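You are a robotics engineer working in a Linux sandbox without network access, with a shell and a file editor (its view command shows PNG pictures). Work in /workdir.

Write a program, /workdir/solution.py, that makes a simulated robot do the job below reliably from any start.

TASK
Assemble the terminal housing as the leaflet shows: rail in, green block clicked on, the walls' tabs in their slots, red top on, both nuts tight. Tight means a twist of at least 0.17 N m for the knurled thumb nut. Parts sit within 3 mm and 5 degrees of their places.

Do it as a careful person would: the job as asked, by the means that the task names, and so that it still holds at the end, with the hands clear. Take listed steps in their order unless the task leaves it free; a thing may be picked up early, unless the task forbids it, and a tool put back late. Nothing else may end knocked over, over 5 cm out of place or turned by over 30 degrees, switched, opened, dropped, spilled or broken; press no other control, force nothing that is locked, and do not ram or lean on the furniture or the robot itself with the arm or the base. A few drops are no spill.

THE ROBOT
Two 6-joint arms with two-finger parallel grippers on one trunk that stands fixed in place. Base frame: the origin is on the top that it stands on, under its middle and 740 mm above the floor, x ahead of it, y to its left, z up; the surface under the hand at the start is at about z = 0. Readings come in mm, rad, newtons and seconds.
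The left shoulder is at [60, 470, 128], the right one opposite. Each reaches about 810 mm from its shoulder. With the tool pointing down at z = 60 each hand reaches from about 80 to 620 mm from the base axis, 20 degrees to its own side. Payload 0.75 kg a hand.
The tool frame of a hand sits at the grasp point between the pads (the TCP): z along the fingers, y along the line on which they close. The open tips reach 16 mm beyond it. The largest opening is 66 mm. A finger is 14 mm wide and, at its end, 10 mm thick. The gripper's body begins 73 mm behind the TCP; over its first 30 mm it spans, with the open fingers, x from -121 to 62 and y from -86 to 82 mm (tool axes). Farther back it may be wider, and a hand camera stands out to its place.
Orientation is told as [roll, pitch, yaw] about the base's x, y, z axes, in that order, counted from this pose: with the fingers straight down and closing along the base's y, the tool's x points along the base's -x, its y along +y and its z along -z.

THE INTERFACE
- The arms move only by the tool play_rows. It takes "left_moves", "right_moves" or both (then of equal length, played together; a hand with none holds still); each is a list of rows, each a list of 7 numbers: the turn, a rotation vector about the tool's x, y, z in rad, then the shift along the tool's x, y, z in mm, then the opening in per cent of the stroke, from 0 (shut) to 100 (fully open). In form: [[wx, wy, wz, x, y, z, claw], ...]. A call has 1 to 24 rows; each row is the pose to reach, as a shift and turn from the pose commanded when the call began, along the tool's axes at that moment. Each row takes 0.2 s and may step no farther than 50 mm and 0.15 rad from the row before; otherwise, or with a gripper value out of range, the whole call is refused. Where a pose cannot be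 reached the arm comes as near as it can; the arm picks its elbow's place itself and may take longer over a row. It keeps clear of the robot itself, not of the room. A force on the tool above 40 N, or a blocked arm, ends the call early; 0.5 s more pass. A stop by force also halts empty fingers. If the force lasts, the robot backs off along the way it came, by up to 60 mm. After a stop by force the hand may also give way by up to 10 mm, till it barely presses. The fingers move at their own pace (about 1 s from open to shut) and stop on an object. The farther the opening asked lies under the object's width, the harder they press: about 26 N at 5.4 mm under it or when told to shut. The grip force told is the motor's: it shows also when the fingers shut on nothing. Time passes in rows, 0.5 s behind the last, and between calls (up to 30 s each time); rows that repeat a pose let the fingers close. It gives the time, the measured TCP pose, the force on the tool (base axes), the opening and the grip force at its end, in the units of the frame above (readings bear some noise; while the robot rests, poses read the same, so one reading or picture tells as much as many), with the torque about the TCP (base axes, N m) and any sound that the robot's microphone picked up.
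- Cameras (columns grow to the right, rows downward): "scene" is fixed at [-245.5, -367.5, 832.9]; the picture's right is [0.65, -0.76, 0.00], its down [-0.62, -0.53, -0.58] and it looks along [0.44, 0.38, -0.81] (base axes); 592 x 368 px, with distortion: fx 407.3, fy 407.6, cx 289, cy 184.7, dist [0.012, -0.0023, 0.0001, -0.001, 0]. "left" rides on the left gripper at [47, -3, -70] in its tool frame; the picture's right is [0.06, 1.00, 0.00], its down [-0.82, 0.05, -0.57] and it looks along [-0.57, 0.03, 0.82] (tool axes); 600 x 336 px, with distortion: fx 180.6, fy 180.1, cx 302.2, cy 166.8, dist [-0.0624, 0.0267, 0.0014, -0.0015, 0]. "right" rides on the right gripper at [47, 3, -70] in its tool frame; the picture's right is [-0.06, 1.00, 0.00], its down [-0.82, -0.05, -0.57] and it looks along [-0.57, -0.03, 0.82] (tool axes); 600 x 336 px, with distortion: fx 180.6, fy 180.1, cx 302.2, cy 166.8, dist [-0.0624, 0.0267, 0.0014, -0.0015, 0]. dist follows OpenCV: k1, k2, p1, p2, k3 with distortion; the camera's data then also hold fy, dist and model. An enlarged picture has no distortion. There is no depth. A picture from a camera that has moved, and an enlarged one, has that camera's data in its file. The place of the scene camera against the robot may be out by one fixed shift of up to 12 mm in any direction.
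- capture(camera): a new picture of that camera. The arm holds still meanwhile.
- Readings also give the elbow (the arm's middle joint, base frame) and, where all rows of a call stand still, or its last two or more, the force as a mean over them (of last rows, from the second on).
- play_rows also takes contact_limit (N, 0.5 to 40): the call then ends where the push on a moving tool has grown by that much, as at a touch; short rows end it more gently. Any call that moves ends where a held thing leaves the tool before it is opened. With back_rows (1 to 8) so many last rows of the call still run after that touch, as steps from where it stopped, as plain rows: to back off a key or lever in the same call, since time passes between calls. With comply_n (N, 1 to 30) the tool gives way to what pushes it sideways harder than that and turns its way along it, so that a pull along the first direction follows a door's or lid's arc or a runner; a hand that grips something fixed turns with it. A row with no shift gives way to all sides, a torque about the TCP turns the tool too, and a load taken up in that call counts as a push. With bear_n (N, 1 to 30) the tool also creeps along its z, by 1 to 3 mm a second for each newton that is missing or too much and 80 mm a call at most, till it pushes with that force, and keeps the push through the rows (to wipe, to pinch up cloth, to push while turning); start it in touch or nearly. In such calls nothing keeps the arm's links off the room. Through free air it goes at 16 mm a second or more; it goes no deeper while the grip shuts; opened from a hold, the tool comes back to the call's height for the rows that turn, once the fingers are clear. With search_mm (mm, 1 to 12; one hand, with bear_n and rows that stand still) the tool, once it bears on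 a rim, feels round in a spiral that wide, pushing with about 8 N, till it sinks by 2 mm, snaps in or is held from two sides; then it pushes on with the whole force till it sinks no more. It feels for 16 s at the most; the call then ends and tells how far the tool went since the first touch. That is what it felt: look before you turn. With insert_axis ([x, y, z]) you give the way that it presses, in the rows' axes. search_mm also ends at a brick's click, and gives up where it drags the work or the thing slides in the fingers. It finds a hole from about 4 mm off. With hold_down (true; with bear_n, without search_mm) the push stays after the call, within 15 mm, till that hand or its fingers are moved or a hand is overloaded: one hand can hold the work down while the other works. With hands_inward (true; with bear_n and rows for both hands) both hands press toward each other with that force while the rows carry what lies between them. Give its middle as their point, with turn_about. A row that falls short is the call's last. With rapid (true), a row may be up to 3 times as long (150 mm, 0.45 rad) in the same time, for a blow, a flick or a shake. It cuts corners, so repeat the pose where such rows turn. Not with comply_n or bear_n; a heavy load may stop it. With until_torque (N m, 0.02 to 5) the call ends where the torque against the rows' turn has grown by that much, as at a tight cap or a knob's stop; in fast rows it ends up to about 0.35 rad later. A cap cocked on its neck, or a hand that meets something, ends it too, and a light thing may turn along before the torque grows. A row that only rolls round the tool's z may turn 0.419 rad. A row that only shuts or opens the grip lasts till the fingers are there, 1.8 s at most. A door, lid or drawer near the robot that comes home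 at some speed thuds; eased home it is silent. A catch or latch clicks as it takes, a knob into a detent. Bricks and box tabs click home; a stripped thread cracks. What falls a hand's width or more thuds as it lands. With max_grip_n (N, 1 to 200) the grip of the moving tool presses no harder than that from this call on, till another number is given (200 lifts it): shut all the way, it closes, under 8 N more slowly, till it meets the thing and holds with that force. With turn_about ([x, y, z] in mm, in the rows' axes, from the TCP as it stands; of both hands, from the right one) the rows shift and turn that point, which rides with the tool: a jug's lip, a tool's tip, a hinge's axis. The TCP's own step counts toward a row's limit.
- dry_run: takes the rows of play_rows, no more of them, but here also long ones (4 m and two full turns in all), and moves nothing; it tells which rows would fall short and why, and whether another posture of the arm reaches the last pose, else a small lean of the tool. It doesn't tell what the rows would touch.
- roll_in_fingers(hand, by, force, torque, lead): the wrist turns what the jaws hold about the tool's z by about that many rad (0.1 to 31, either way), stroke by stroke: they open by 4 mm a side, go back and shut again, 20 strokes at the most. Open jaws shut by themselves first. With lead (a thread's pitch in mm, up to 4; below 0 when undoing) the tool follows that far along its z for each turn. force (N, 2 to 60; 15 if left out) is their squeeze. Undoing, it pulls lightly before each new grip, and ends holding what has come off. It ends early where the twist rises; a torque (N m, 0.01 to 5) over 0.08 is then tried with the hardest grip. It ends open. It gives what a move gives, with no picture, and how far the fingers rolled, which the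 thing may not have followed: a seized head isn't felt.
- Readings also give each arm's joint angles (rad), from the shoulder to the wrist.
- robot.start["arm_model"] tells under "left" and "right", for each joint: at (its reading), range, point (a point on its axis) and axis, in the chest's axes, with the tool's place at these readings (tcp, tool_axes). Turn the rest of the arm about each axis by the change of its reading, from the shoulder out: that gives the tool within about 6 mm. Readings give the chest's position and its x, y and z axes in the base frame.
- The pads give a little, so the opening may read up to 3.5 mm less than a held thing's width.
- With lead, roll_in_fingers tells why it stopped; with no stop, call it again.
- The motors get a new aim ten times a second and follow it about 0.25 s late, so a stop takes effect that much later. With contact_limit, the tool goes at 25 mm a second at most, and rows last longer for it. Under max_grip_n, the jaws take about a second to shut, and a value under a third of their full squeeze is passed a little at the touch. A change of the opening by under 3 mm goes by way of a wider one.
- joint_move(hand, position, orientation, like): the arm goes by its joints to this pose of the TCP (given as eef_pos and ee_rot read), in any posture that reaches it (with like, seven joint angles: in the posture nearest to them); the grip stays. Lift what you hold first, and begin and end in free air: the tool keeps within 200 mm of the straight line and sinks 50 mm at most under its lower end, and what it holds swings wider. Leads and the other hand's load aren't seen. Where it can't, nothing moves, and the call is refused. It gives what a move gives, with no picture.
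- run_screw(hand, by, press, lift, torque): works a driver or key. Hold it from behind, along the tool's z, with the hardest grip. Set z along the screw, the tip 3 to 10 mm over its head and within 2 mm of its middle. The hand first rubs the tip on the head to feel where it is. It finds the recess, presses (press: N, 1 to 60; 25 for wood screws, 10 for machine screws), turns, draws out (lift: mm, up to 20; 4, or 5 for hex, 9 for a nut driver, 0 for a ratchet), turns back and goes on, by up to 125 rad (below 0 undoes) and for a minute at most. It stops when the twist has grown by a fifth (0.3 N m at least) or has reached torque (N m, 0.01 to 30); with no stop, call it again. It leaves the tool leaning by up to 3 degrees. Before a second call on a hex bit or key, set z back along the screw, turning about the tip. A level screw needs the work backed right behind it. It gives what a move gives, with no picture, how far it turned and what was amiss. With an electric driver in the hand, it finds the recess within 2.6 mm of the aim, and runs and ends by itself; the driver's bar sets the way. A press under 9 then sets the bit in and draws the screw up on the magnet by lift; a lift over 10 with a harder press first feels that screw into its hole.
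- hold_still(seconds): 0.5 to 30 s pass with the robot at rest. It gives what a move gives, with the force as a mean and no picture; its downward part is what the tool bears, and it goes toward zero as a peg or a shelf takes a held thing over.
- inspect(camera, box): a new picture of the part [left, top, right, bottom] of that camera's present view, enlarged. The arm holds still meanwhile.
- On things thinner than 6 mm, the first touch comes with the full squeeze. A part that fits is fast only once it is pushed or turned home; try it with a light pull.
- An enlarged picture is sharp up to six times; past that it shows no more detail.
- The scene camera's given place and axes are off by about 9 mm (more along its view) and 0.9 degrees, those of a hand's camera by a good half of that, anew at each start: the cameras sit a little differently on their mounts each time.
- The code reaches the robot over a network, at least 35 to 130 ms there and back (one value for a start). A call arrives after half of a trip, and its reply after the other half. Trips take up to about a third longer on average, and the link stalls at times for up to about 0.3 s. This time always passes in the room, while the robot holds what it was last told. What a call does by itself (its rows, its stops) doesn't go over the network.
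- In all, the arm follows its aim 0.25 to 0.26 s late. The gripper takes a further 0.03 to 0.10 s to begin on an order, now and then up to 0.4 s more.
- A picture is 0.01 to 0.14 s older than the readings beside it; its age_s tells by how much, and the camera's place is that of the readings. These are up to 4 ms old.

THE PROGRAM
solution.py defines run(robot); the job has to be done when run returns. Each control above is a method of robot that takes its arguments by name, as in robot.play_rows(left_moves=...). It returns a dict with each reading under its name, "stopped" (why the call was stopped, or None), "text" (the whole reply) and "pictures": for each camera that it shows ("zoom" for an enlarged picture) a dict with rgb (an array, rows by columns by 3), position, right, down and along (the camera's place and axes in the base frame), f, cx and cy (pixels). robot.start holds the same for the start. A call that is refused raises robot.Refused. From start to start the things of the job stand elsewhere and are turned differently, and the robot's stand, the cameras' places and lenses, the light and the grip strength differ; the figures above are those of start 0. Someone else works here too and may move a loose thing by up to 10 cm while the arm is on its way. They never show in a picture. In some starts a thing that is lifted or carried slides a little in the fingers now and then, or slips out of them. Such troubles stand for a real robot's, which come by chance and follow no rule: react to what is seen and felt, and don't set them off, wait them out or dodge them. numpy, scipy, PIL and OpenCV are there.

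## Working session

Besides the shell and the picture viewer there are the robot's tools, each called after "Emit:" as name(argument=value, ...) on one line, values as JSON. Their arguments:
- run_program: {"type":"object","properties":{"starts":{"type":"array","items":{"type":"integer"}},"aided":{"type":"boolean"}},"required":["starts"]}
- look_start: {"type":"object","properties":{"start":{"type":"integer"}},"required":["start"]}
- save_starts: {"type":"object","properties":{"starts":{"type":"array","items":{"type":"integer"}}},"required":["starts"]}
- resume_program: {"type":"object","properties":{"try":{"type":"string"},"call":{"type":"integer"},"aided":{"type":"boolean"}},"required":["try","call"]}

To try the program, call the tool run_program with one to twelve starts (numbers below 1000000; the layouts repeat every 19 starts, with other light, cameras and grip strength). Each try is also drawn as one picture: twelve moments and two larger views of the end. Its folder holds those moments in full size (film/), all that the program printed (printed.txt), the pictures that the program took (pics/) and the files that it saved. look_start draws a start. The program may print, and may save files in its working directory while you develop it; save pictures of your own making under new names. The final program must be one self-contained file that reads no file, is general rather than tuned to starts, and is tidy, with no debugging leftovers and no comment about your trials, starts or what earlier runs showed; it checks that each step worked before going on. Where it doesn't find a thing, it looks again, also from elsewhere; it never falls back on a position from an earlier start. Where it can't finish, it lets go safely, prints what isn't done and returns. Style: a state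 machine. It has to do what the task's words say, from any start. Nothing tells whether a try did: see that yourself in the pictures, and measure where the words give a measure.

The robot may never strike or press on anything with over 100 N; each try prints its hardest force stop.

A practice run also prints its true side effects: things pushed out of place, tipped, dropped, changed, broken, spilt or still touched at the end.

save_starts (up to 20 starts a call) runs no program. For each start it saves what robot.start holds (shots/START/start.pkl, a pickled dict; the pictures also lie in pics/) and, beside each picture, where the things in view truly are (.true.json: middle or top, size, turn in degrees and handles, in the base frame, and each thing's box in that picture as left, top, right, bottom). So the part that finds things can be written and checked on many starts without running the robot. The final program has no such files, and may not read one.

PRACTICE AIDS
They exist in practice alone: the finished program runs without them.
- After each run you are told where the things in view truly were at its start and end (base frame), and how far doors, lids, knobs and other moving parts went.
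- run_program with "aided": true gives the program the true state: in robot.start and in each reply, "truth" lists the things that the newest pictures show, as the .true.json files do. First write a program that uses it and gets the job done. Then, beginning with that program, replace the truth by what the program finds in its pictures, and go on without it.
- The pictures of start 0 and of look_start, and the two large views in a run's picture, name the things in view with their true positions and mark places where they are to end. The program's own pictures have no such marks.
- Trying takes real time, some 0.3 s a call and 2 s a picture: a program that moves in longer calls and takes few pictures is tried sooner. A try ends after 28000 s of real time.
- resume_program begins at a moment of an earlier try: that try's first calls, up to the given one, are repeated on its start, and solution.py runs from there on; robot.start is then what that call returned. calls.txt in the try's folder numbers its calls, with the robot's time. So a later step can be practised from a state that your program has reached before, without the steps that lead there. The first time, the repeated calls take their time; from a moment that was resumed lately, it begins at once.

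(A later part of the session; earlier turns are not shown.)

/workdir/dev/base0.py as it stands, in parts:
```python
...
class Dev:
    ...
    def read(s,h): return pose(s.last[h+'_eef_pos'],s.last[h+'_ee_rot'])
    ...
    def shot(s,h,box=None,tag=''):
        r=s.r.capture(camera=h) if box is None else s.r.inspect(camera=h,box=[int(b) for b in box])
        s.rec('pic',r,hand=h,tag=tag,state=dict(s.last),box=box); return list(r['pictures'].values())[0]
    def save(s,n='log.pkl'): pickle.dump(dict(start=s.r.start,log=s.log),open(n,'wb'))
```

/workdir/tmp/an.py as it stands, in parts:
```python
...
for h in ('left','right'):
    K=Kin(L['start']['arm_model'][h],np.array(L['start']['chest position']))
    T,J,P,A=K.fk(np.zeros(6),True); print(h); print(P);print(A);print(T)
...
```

View /workdir/tmp/a.png

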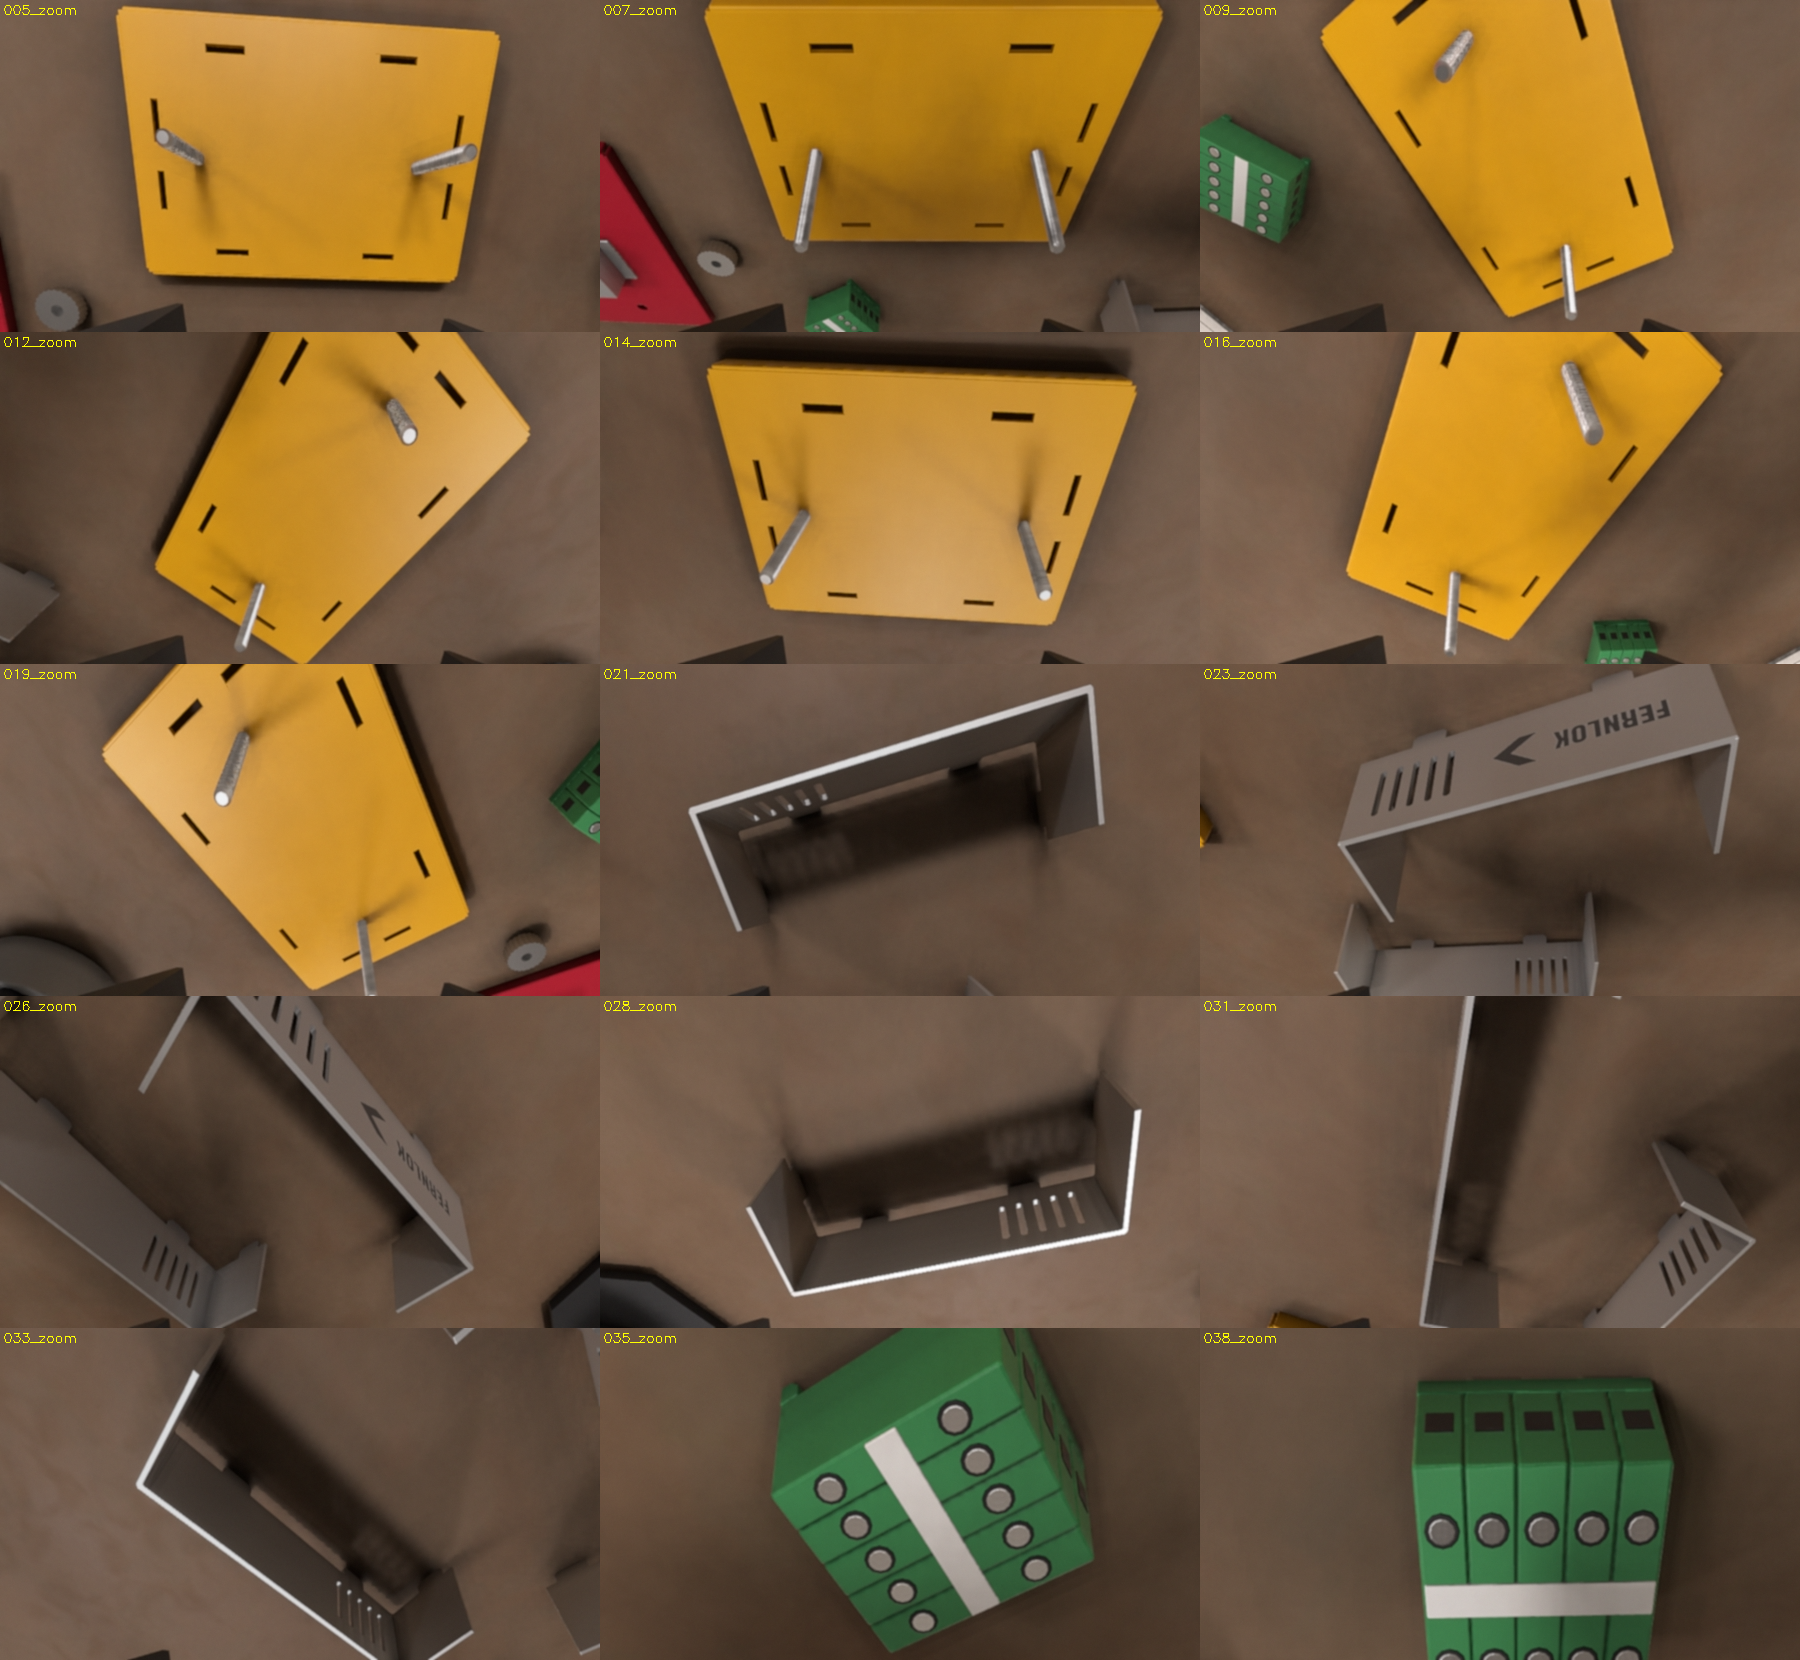

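View /workdir/tmp/b.png

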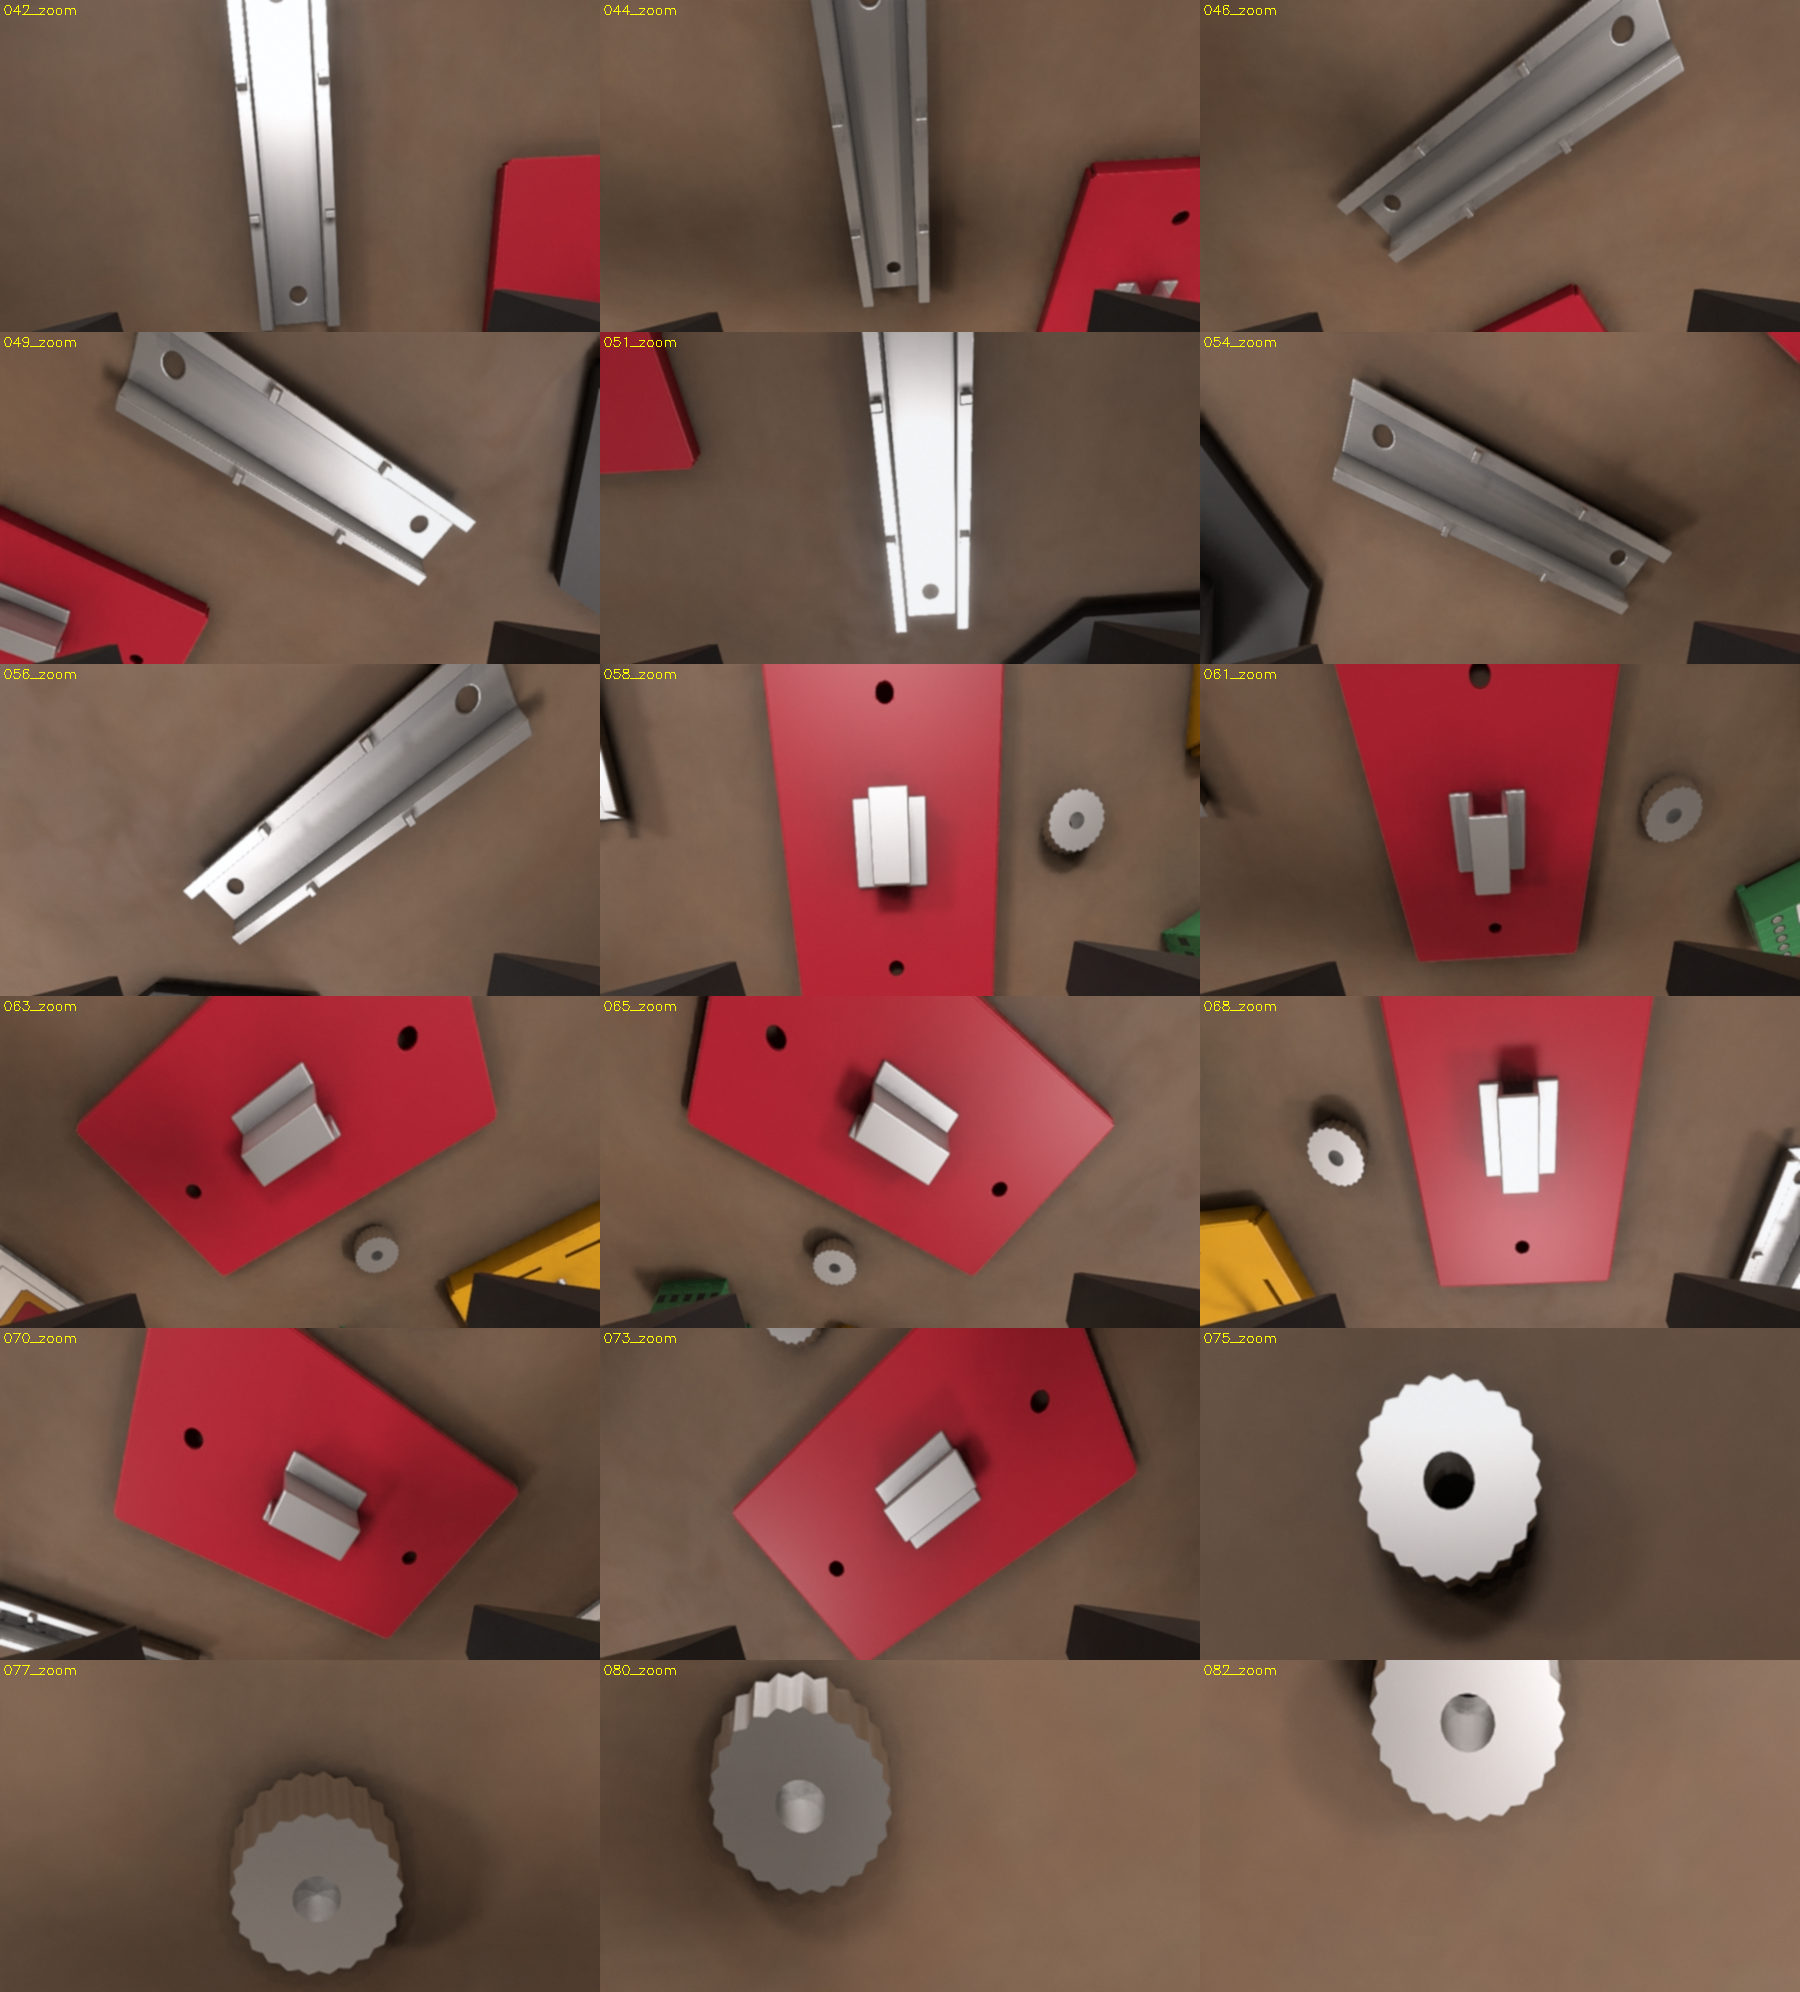

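```bash
cd /workdir; cat > dev/plot.py <<'E'
import numpy as np, cv2
COL=[(200,0,0),(0,0,220),(0,150,0),(0,140,255),(180,0,180),(100,100,0)]
def panel(series,title='',W=600,H=220,line=True):
    im=np.full((H,W,3),255,np.uint8)
    xs=np.concatenate([np.asarray(s[0],float) for s in series]); ys=np.concatenate([np.asarray(s[1],float) for s in series])
    x0,x1,y0,y1=xs.min(),xs.max()+1e-9,ys.min(),ys.max()+1e-9
    for k,(x,y) in enumerate(series):
        p=np.c_[50+(np.asarray(x)-x0)/(x1-x0)*(W-60),H-18-(np.asarray(y)-y0)/(y1-y0)*(H-36)].astype(np.int32)
        if line: cv2.polylines(im,[p],False,COL[k%6],1,cv2.LINE_AA)
        for a in p: cv2.circle(im,tuple(int(v) for v in a),2,COL[k%6],-1)
    if y0<0<y1: yy=int(H-18+y0/(y1-y0)*(H-36)); cv2.line(im,(50,yy),(W,yy),(180,180,180))
    for t,o in ((f'{y1:.4g}',(0,22)),(f'{y0:.4g}',(0,H-18)),(f'{x0:.4g}',(50,H-3)),(f'{x1:.4g}',(W-55,H-3)),(title,(W//3,12))): cv2.putText(im,t,o,0,0.4,(0,0,0),1)
    cv2.rectangle(im,(0,0),(W-1,H-1),(0,0,0))
    return im
def grid(ps,cols,out):
    while len(ps)%cols: ps.append(ps[0]*0)
    cv2.imwrite(out,np.vstack([np.hstack(ps[i:i+cols]) for i in range(0,len(ps),cols)]))
E
cat > tmp/p.py <<'E'
import sys; sys.path.insert(0,'dev')
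from plot import *
r=np.load('tmp/rows.npy'); n=np.arange(len(r)); ps=[]
for j in (0,1,2,4,5):
    qc=r[:,18+j]; q=r[:,24+j]; q2=q+r[:,j]
    ps.append(panel([(n,qc),(n,q),(n,q2)],f'j{j} cmd blue, q red, ik green',W=750,H=200))
    ps.append(panel([(n,qc-q),(n,qc-q2)],f'j{j} err',W=750,H=200))
grid(ps,2,'tmp/a.png')
E
python3 tmp/p.py
```

```text
(no output)
```

View /workdir/tmp/a.png

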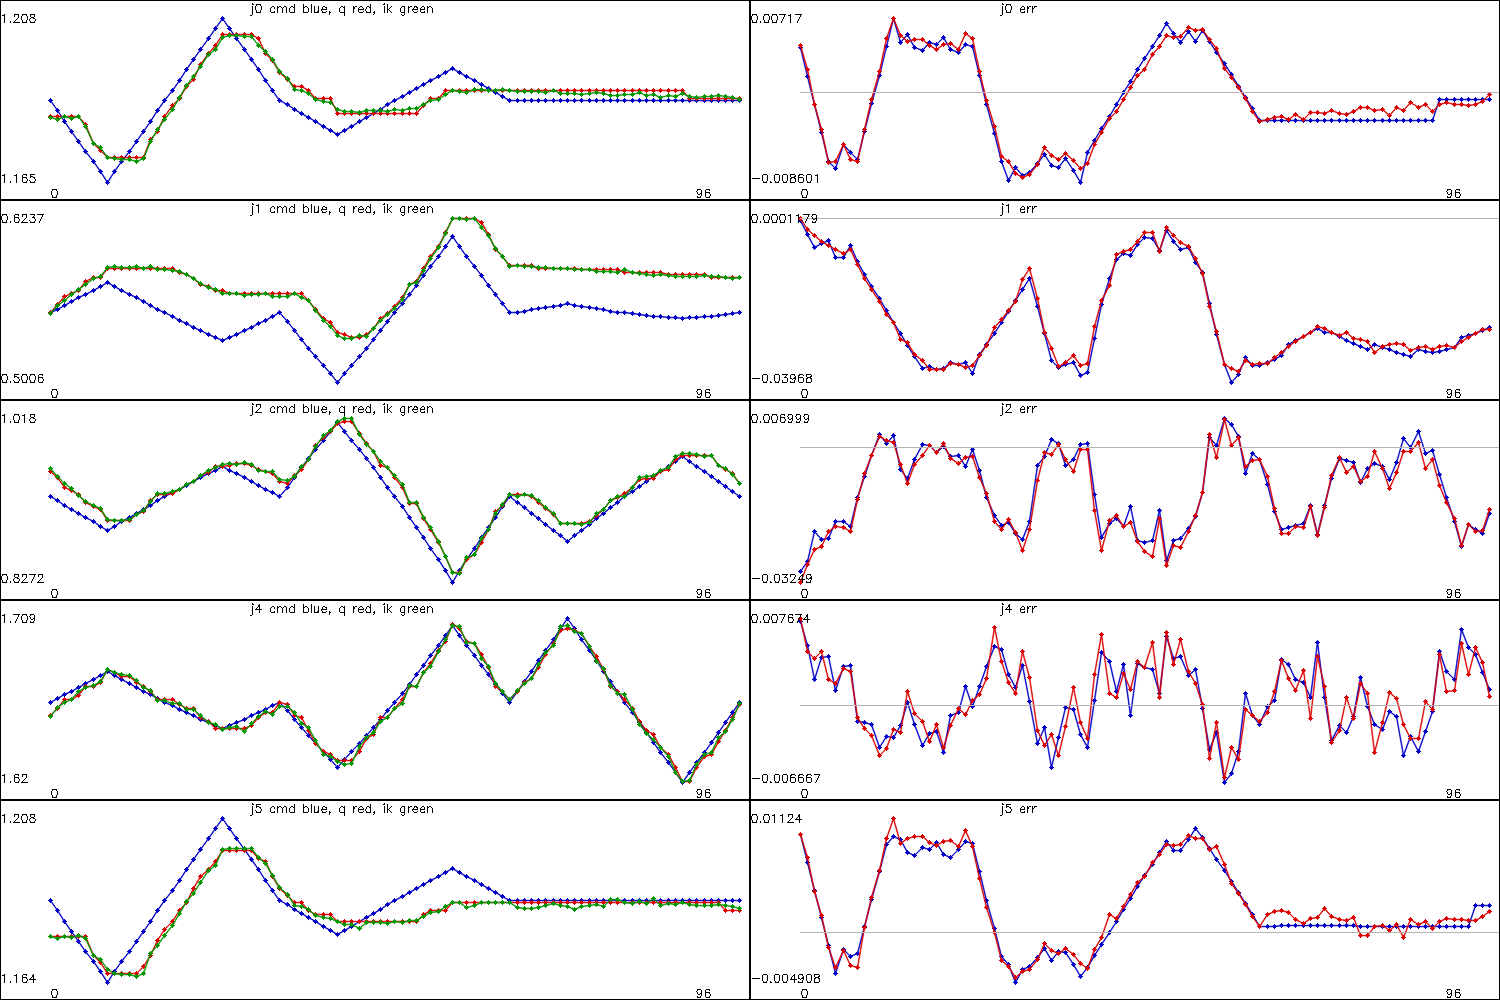

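```bash
cd /workdir; mkdir -p src; cat > src/a_geom.py <<'E'
import math

import cv2
import numpy as np
from scipy.spatial.transform import Rotation

# --------------------------------------------------------------------------- geometry
# Lengths are in mm, angles in rad. A pose is a 4 x 4 matrix; a twist is [shift, turn].

X, Y, Z = np.eye(3)
DEG = math.pi / 180
TOOL_DOWN = np.diag([-1.0, 1.0, -1.0])


def pose(place=(0, 0, 0), turn=None):
    T = np.eye(4)
    T[:3, 3] = place
    if turn is not None:
        T[:3, :3] = turn
    return T


def rot(vector):
    return cv2.Rodrigues(np.asarray(vector, float))[0]


def rotvec(R):
    return Rotation.from_matrix(R).as_rotvec()


def flat(x, y, yaw, z=0.0):
    """The pose of a thing that stands level."""
    return pose((x, y, z), rot(Z * yaw))


def yaw_of(T):
    return math.atan2(T[1, 0], T[0, 0])


def tilt_of(T):
    return math.acos(np.clip(T[2, 2], -1, 1))


def inv(T):
    return pose(-T[:3, :3].T @ T[:3, 3], T[:3, :3].T)


def apply(T, points):
    return np.asarray(points, float) @ T[:3, :3].T + T[:3, 3]


def from_twist(twist):
    return pose(twist[:3], rot(twist[3:]))


def to_twist(T):
    return np.r_[T[:3, 3], rotvec(T[:3, :3])]


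def adjoint(T):
    A = np.zeros((6, 6))
    A[:3, :3] = A[3:, 3:] = T[:3, :3]
    A[:3, 3:] = np.cross(T[:3, 3], T[:3, :3].T).T
    return A


def unit(v):
    v = np.asarray(v, float)
    return v / np.maximum(np.linalg.norm(v, axis=-1, keepdims=True), 1e-9)


def wrap(angle):
    return (angle + math.pi) % (2 * math.pi) - math.pi


def spread(shift, turn):
    """A pose's covariance from its standard deviations (one number or three for each)."""
    return np.diag(np.r_[np.broadcast_to(shift, 3), np.broadcast_to(turn, 3)].astype(float) ** 2)


def box_planes(low, high):
    """A box as six half-spaces n . p + d <= 0."""
    return np.c_[np.r_[np.eye(3), -np.eye(3)], np.r_[-np.maximum(low, high), np.minimum(low, high)]]


def moved_planes(T, planes):
    normals = planes[..., :3] @ T[:3, :3].T
    return np.concatenate([normals, planes[..., 3:] - normals @ T[:3, 3:]], axis=-1)


def hidden(points, eye, solids):
    """Which points have one of the convex solids between them and the eye."""
    if len(solids) == 0 or len(points) == 0:
        return np.zeros(len(points), bool)
    near = np.einsum("nk,mjk->nmj", points, solids[..., :3]) + solids[..., 3]
    far = solids[..., :3] @ eye + solids[..., 3]
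    change = far - near
    change[np.abs(change) < 1e-9] = 1e-9
    share = -near / change
    enter = np.where(change < 0, share, 0).max(axis=2)
    leave = np.where(change > 0, share, 1).min(axis=2)
    return (enter < leave).any(axis=1)
E
cat > src/b_vision.py <<'E'
# --------------------------------------------------------------------------- edge models

# What is higher on the inner side of an edge, as weights of red, green and blue, in a
# picture whose colours are balanced so that the table has TABLE_COLOUR's hue.
TABLE_COLOUR = np.array([1.0, 0.79, 0.64])
LIGHT, DARK, YELLOW, RED, GREEN, GREY, NOT_GREY, ANY = range(8)
CHANNELS = np.array([[0.33, 0.33, 0.33], [-0.33, -0.33, -0.33], [0.45, 0.45, -1.0], [0.8, -1.0, 0.0],
                     [-1.1, 1.4, 0.0], [-1.45, 0.0, 2.27], [1.45, 0.0, -2.27], [0.0, 0.0, 0.0]], np.float32)


class Shape:
    """A part as points on its edges, and as convex solids that hide what lies behind them."""

    def __init__(self, step=3.0):
        self.step, self.rows, self.solids = step, [], []

    def _edge(self, a, b, first, second, radius, channel, weight):
        a, b = np.array(a, float), np.array(b, float)
        length = np.linalg.norm(b - a)
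        count = max(1, round(length / self.step))
        for share in (np.arange(count) + 0.5) / count:
            self.rows.append([*(a + share * (b - a)), *unit(b - a), *first, *second, radius, channel,
                              weight, min(length / count, self.step)])

    def patch(self, corners, normal, channel, weight=1.0, closed=True):
        """The border of a flat patch whose corners run anticlockwise about its normal."""
        corners = np.array(corners, float)
        ends = np.roll(corners, -1, axis=0) if closed else corners[1:]
        for a, b in zip(corners, ends):
            self._edge(a, b, normal, np.cross(normal, unit(b - a)), -1, channel, weight)

    def rectangle(self, centre, along, across, channel, weight=1.0):
        along, across = np.array(along, float) / 2, np.array(across, float) / 2
        self.patch([centre + s * along + t * across for s, t in ((-1, -1), (1, -1), (1, 1), (-1, 1))],
                   unit(np.cross(along, across)), channel, weight)

    def disc(self, centre, radius, channel, weight=1.0, count=16):
        angles = np.arange(count) * 2 * math.pi / count
        ring = np.c_[np.cos(angles), np.sin(angles), 0 * angles] * radius / math.cos(math.pi / count)
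        self.patch(centre + ring, Z, channel, weight)

    def ridge(self, a, b, first, second, channel, weight=1.0, radius=0.0):
        """An edge between two faces, rounded by radius; it counts where it is the outline."""
        shift = radius * (np.array(first) + second)
        self._edge(a - shift, b - shift, first, second, radius, channel, weight)

    def block(self, low, high, channel, weight=1.0, radius=0.0, foot=True):
        """A box's outline edges, less its corners; the upper and upright ones are rounded."""
        bounds = np.array([low, high], float)
        for axis in range(3):
            u, v = (axis + 1) % 3, (axis + 2) % 3
            for i, j in ((0, 0), (0, 1), (1, 0), (1, 1)):
                a, b = bounds.copy()
                a[axis] += radius + 0.5
                b[axis] -= radius + 0.5
                a[u] = b[u] = bounds[i, u]
                a[v] = b[v] = bounds[j, v]
                lower = axis != 2 and a[2] == low[2]
                if foot or not lower:
                    self.ridge(a, b, np.eye(3)[u] * (2 * i - 1), np.eye(3)[v] * (2 * j - 1), channel, weight,
                               0.0 if lower else radius)
        self.solid(low, high)

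    def post(self, x, y, low, high, radius, channel, weight=1.0):
        for first, second in ((X, Y), (Y, -X), (-X, -Y), (-Y, X)):
            self._edge((x, y, low), (x, y, high), first, second, radius, channel, weight)

    def solid(self, low, high):
        self.solids.append(box_planes(np.array(low, float), np.array(high, float)))

    def done(self):
        rows = np.array(self.rows)
        self.point, self.tangent, self.first, self.second = (rows[:, i:i + 3] for i in (0, 3, 6, 9))
        self.radius, self.channel, self.weight = rows[:, 12], rows[:, 13].astype(int), rows[:, 14]
        self.length, self.solids = rows[:, 15], np.array(self.solids).reshape(-1, 6, 4)
        return self

    def facing(self, eye):
        """From an eye in the part's frame: edge points, inward directions, points just off
        the surface, and which of them face the eye."""
        ray = unit(eye - self.point)
        first, second = (self.first * ray).sum(1), (self.second * ray).sum(1)
        outward = unit(np.cross(self.tangent, ray))
        outward *= np.sign((outward * (self.first + self.second)).sum(1))[:, None]
        painted = self.radius < 0
        radius = np.maximum(self.radius, 0)[:, None]
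        point = self.point + radius * outward
        inward = np.where(painted[:, None], self.second, -outward)
        probe = point + np.where(painted[:, None], 0.4 * self.first, (0.45 * radius + 0.4) * outward)
        return point, inward, probe, np.where(painted, first > 0.15, first * second < 0)


class Picture:
    """An undistorted picture, with the estimate of its camera's pose."""

    def __init__(self, data, camera, doubt, gains=1.0):
        self.rgb = data["rgb"].astype(np.float32) * np.float32(gains)
        self.f, self.centre = data["f"], np.array([data["cx"], data["cy"]])
        self.size = np.array(self.rgb.shape[1::-1])
        self.camera, self.doubt = camera, doubt
        self._blurred = {}

    def blurred(self, sigma):
        if sigma not in self._blurred:
            self._blurred[sigma] = cv2.GaussianBlur(self.rgb, (0, 0), sigma)
        return self._blurred[sigma]

    def pixels(self, points):
        """Of points in the camera's frame."""
        return points[..., :2] / np.maximum(points[..., 2:], 1.0) * self.f + self.centre

    def inside(self, pixels, margin=0):
        return ((pixels >= margin) & (pixels <= self.size - 1 - margin)).all(axis=-1)

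    def on_level(self, pixels, height):
        """Where the rays of these pixels meet a level plane."""
        pixels = np.asarray(pixels, float)
        rays = np.c_[(pixels - self.centre) / self.f, np.ones(len(pixels))] @ self.camera[:3, :3].T
        return self.camera[:3, 3] + rays * (height - self.camera[2, 3]) / np.minimum(rays[:, 2:], -1e-3)


class Edges:
    """The edge points of one part that a picture should show."""

    def __init__(self, picture, shape, place, solids, margin=3):
        local = inv(picture.camera) @ place
        point, inward, probe, keep = shape.facing(inv(local)[:3, 3])
        seen = apply(local, point)
        pixel = picture.pixels(seen)
        along = picture.pixels(seen + 0.01 * shape.tangent @ local[:3, :3].T) - pixel
        scale = np.linalg.norm(along, axis=1) / 0.01
        keep &= (seen[:, 2] > 10) & picture.inside(pixel, margin) & (scale * seen[:, 2] > 0.2 * picture.f)
        keep[keep] = ~hidden(apply(place, probe[keep]), picture.camera[:3, 3], solids)
        self.index = np.flatnonzero(keep)
        self.point, self.pixel, self.along = point[keep], pixel[keep], unit(along[keep])
        self.normal = self.along[:, ::-1] * [-1, 1]
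        inner = picture.pixels(seen[keep] + 0.01 * inward[keep] @ local[:3, :3].T) - self.pixel
        self.normal *= np.sign((inner * self.normal).sum(1))[:, None]
        self.channel, self.span = shape.channel[keep], (scale * shape.length)[keep]
        self.weight = shape.weight[keep] * np.clip(self.span / 5, 0.2, 1.0)

    def strength(self, slope, level):
        """How well colour slopes (last axis) along the normals suit these edges."""
        signed = (slope * CHANNELS[self.channel][:, None]).sum(-1)
        either = np.hypot(slope @ CHANNELS[LIGHT], 0.5 * slope @ CHANNELS[GREY])
        return np.where((self.channel == ANY)[:, None], either, signed) / (level + 25)

    def match(self, picture, reach):
        """For each point, the offset of the best edge along its normal, and its clarity (0 to 1)."""
        step = 0.5 if reach <= 4 else 1.0
        offsets = np.arange(-reach - 2 * step, reach + 2.1 * step, step)
        side = np.minimum(self.span, 9)[:, None, None, None] * np.array([-0.3, 0, 0.3])[None, None, :, None]
        grid = (self.pixel[:, None, None] + offsets[None, :, None, None] * self.normal[:, None, None]
                + side * self.along[:, None, None]).astype(np.float32).reshape(len(self.pixel), -1, 2)
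        colours = cv2.remap(picture.blurred(0.7 if reach <= 4 else 1.2), grid, None, cv2.INTER_CUBIC,
                            borderMode=cv2.BORDER_REPLICATE).reshape(len(grid), -1, 3, 3).mean(axis=2)
        strength = self.strength((colours[:, 2:] - colours[:, :-2]) / (2 * step), colours.mean(axis=(1, 2))[:, None])
        left, mid, right = strength[:, :-2], strength[:, 1:-1], strength[:, 2:]
        offsets = offsets[2:-2]
        merit = np.where((mid >= left) & (mid > right), np.sqrt(np.maximum(mid, 0)), 0)
        best = (merit * np.exp(-0.5 * (offsets / reach) ** 2)).argmax(axis=1)
        left, mid, right, merit = (a[np.arange(len(best)), best] for a in (left, mid, right, merit))
        fine = np.clip(0.5 * (left - right) / np.minimum(left - 2 * mid + right, -1e-9), -0.5, 0.5)
        return offsets[best] + fine * step, np.clip((merit ** 2 - 0.008) / 0.03, 0, 1)
E
cat > tmp/geo.py <<'E'
import sys,pickle; sys.path.insert(0,'dev')
exec(open('src/a_geom.py').read()); exec(open('src/b_vision.py').read())
np.set_printoptions(precision=3,suppress=True,linewidth=200)
def campose(p):
    u,_,v=np.linalg.svd(np.array([p['right'],p['down'],p['along']]).T); return pose(p['position'],u@v)
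def pics(run,tag=None):
    L=pickle.load(open(f'runs/{run}/log.pkl','rb'))
    return [(e,list(e['reply']['pictures'].values())[0]) for e in L['log'] if e['kind']=='pic' and (tag is None or tag in e['tag'])]
def pnp(p,obj,img):
    K=np.array([[p['f'],0,p['cx']],[0,p['f'],p['cy']],[0,0,1]])
    ok,r,t=cv2.solvePnP(np.array(obj,float),np.array(img,float),K,None,flags=cv2.SOLVEPNP_SQPNP)
    return inv(pose(t.ravel(),rot(r.ravel())))
def draw(pic,items,sc=2):
    im=cv2.resize(np.clip(pic.rgb,0,255).astype(np.uint8)[:,:,::-1],None,fx=sc,fy=sc,interpolation=cv2.INTER_CUBIC)
    for E in items:
        if not len(E.pixel): continue
        o,c=E.match(pic,2.5)
        for u,oo,cc in zip(E.pixel,o,c):
            cv2.circle(im,tuple(int(x) for x in np.round(((u+.5)*sc-.5)*16)),16,(0,255,0) if abs(oo)<1 and cc>.3 else (255,0,255),-1,cv2.LINE_AA,4)
    return im
def ortho(p,cam,z,ext,sc=5,axis='z'):
    xs=np.arange(ext[0],ext[1],1/sc); ys=np.arange(ext[3],ext[2],-1/sc)
    a,b=np.meshgrid(xs,ys); c=a*0+z
    P=np.dstack({'z':(a,b,c),'y':(a,c,b),'x':(c,a,b)}[axis])
    pic=Picture(p,cam,None); u=pic.pixels(apply(inv(cam),P)).astype(np.float32)
    im=cv2.remap(p['rgb'][:,:,::-1].copy(),u,None,cv2.INTER_CUBIC)
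    for x in np.arange(np.ceil(ext[0]/10)*10,ext[1],10):
        X_=int((x-ext[0])*sc); cv2.line(im,(X_,0),(X_,6),(0,255,255)); cv2.putText(im,str(int(x)),(X_-8,18),0,.35,(0,255,255))
    for y in np.arange(np.ceil(ext[2]/10)*10,ext[3],10):
        Y_=int((ext[3]-y)*sc); cv2.line(im,(0,Y_),(6,Y_),(0,255,255)); cv2.putText(im,str(int(y)),(8,Y_+4),0,.35,(0,255,255))
    return im
E
cat > tmp/g1.py <<'E'
exec(open('tmp/geo.py').read())
import json
from PIL import Image
def sp(n):
    p=json.load(open(f'runs/003_start0/pics/{n:03d}_zoom.json')); p['rgb']=np.array(Image.open(f'runs/003_start0/pics/{n:03d}_zoom.png').convert('RGB')); return p
def fix(p,T,z,P,px):
    c=inv(T)@campose(p); pic=Picture(p,c,None)
    d=np.array(P,float)-pic.on_level(px,z); c[:3,3]+=d.mean(0); print(d); return c
p=sp(9); c=fix(p,flat(231,-5,-88*DEG),0,[[87,-57,0]],[[366,348]])
pic=Picture(p,c,None)
for z in (10,12,14,16): print(z,pic.on_level([[366,333],[98,157],[230,27],[495,186],[210,121],[384,229],[283,80],[180,187],[307,268],[397,264],[431,225],[163,119]],z)[:,:2].round(1).tolist())
p=sp(10); cw=fix(p,flat(242,253,-73*DEG),63,[[75,-22,63],[-75,-22,63]],[[322,266],[57,185]])
a=ortho(p,cw,-22,(-85,85,-5,70),5,'y')
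b=ortho(p,cw,75,(-35,35,-5,70),5,'x')
p=sp(13); cr=fix(p,flat(231,-355,0),15,[[68,17.5,15],[-68,-17.5,15]],[[345,40],[246,344]])
r1=ortho(p,cr,15,(-85,85,-25,25),5); r2=ortho(p,cr,1.5,(-85,85,-25,25),5)
p=sp(12); pic=Picture(p,inv(flat(318,-222,-2*DEG))@campose(p),None)
for z in (8,10,12): print(z,pic.on_level([[294,28],[456,130],[285,336],[118,222],[349,104],[226,246]],z)[:,:2].round(1).tolist())
print(pic.on_level([[306,121],[331,137],[290,182],[266,166]],30).round(1).tolist())
cv2.imwrite('tmp/a.png',np.vstack([np.hstack([a,b]),np.hstack([r1,r1[:,:350]*0]),np.hstack([r2,r2[:,:350]*0])]))
E
python3 tmp/g1.py
```

```text
[[-11.749  17.456  -0.   ]]
10 [[85.2, -55.5], [-78.6, -57.0], [-78.8, 48.7], [85.5, 51.3], [-49.0, -5.1], [57.7, -3.2], [-36.1, 38.4], [-35.3, -45.6], [41.9, -44.1], [74.3, -15.5], [74.1, 12.9], [-68.3, -18.8]]
12 [[85.8, -56.5], [-77.6, -58.0], [-77.8, 47.4], [86.1, 50.0], [-48.1, -6.2], [58.3, -4.3], [-35.2, 37.1], [-34.4, -46.6], [42.6, -45.1], [74.9, -16.6], [74.8, 11.7], [-67.3, -19.9]]
14 [[86.4, -57.5], [-76.6, -59.0], [-76.8, 46.2], [86.7, 48.7], [-47.1, -7.3], [59.0, -5.4], [-34.3, 35.9], [-33.5, -47.7], [43.3, -46.2], [75.5, -17.7], [75.4, 10.6], [-66.3, -21.0]]
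16 [[87.0, -58.5], [-75.6, -60.0], [-75.8, 44.9], [87.3, 47.5], [-46.2, -8.5], [59.7, -6.6], [-33.4, 34.6], [-32.6, -48.7], [44.0, -47.2], [76.2, -18.8], [76.0, 9.4], [-65.4, -22.1]]
[[-17.488  31.831   0.   ]
 [-25.938  36.146   0.   ]]
[[21.363  5.854  0.   ]
 [15.87   3.225  0.   ]]
8 [[50.7, 36.9], [52.8, -54.5], [-94.5, -56.0], [-97.9, 34.8], [30.8, -8.3], [-74.4, -9.7]]
10 [[49.2, 36.4], [51.3, -54.8], [-95.7, -56.2], [-99.0, 34.3], [29.3, -8.7], [-75.6, -10.1]]
12 [[47.7, 35.9], [49.9, -55.1], [-96.8, -56.5], [-100.1, 33.8], [27.9, -9.1], [-76.7, -10.5]]
[[-6.7, -2.9, 30.0], [-6.3, -16.5, 30.0], [-39.7, -16.2, 30.0], [-40.0, -3.1, 30.0]]
```

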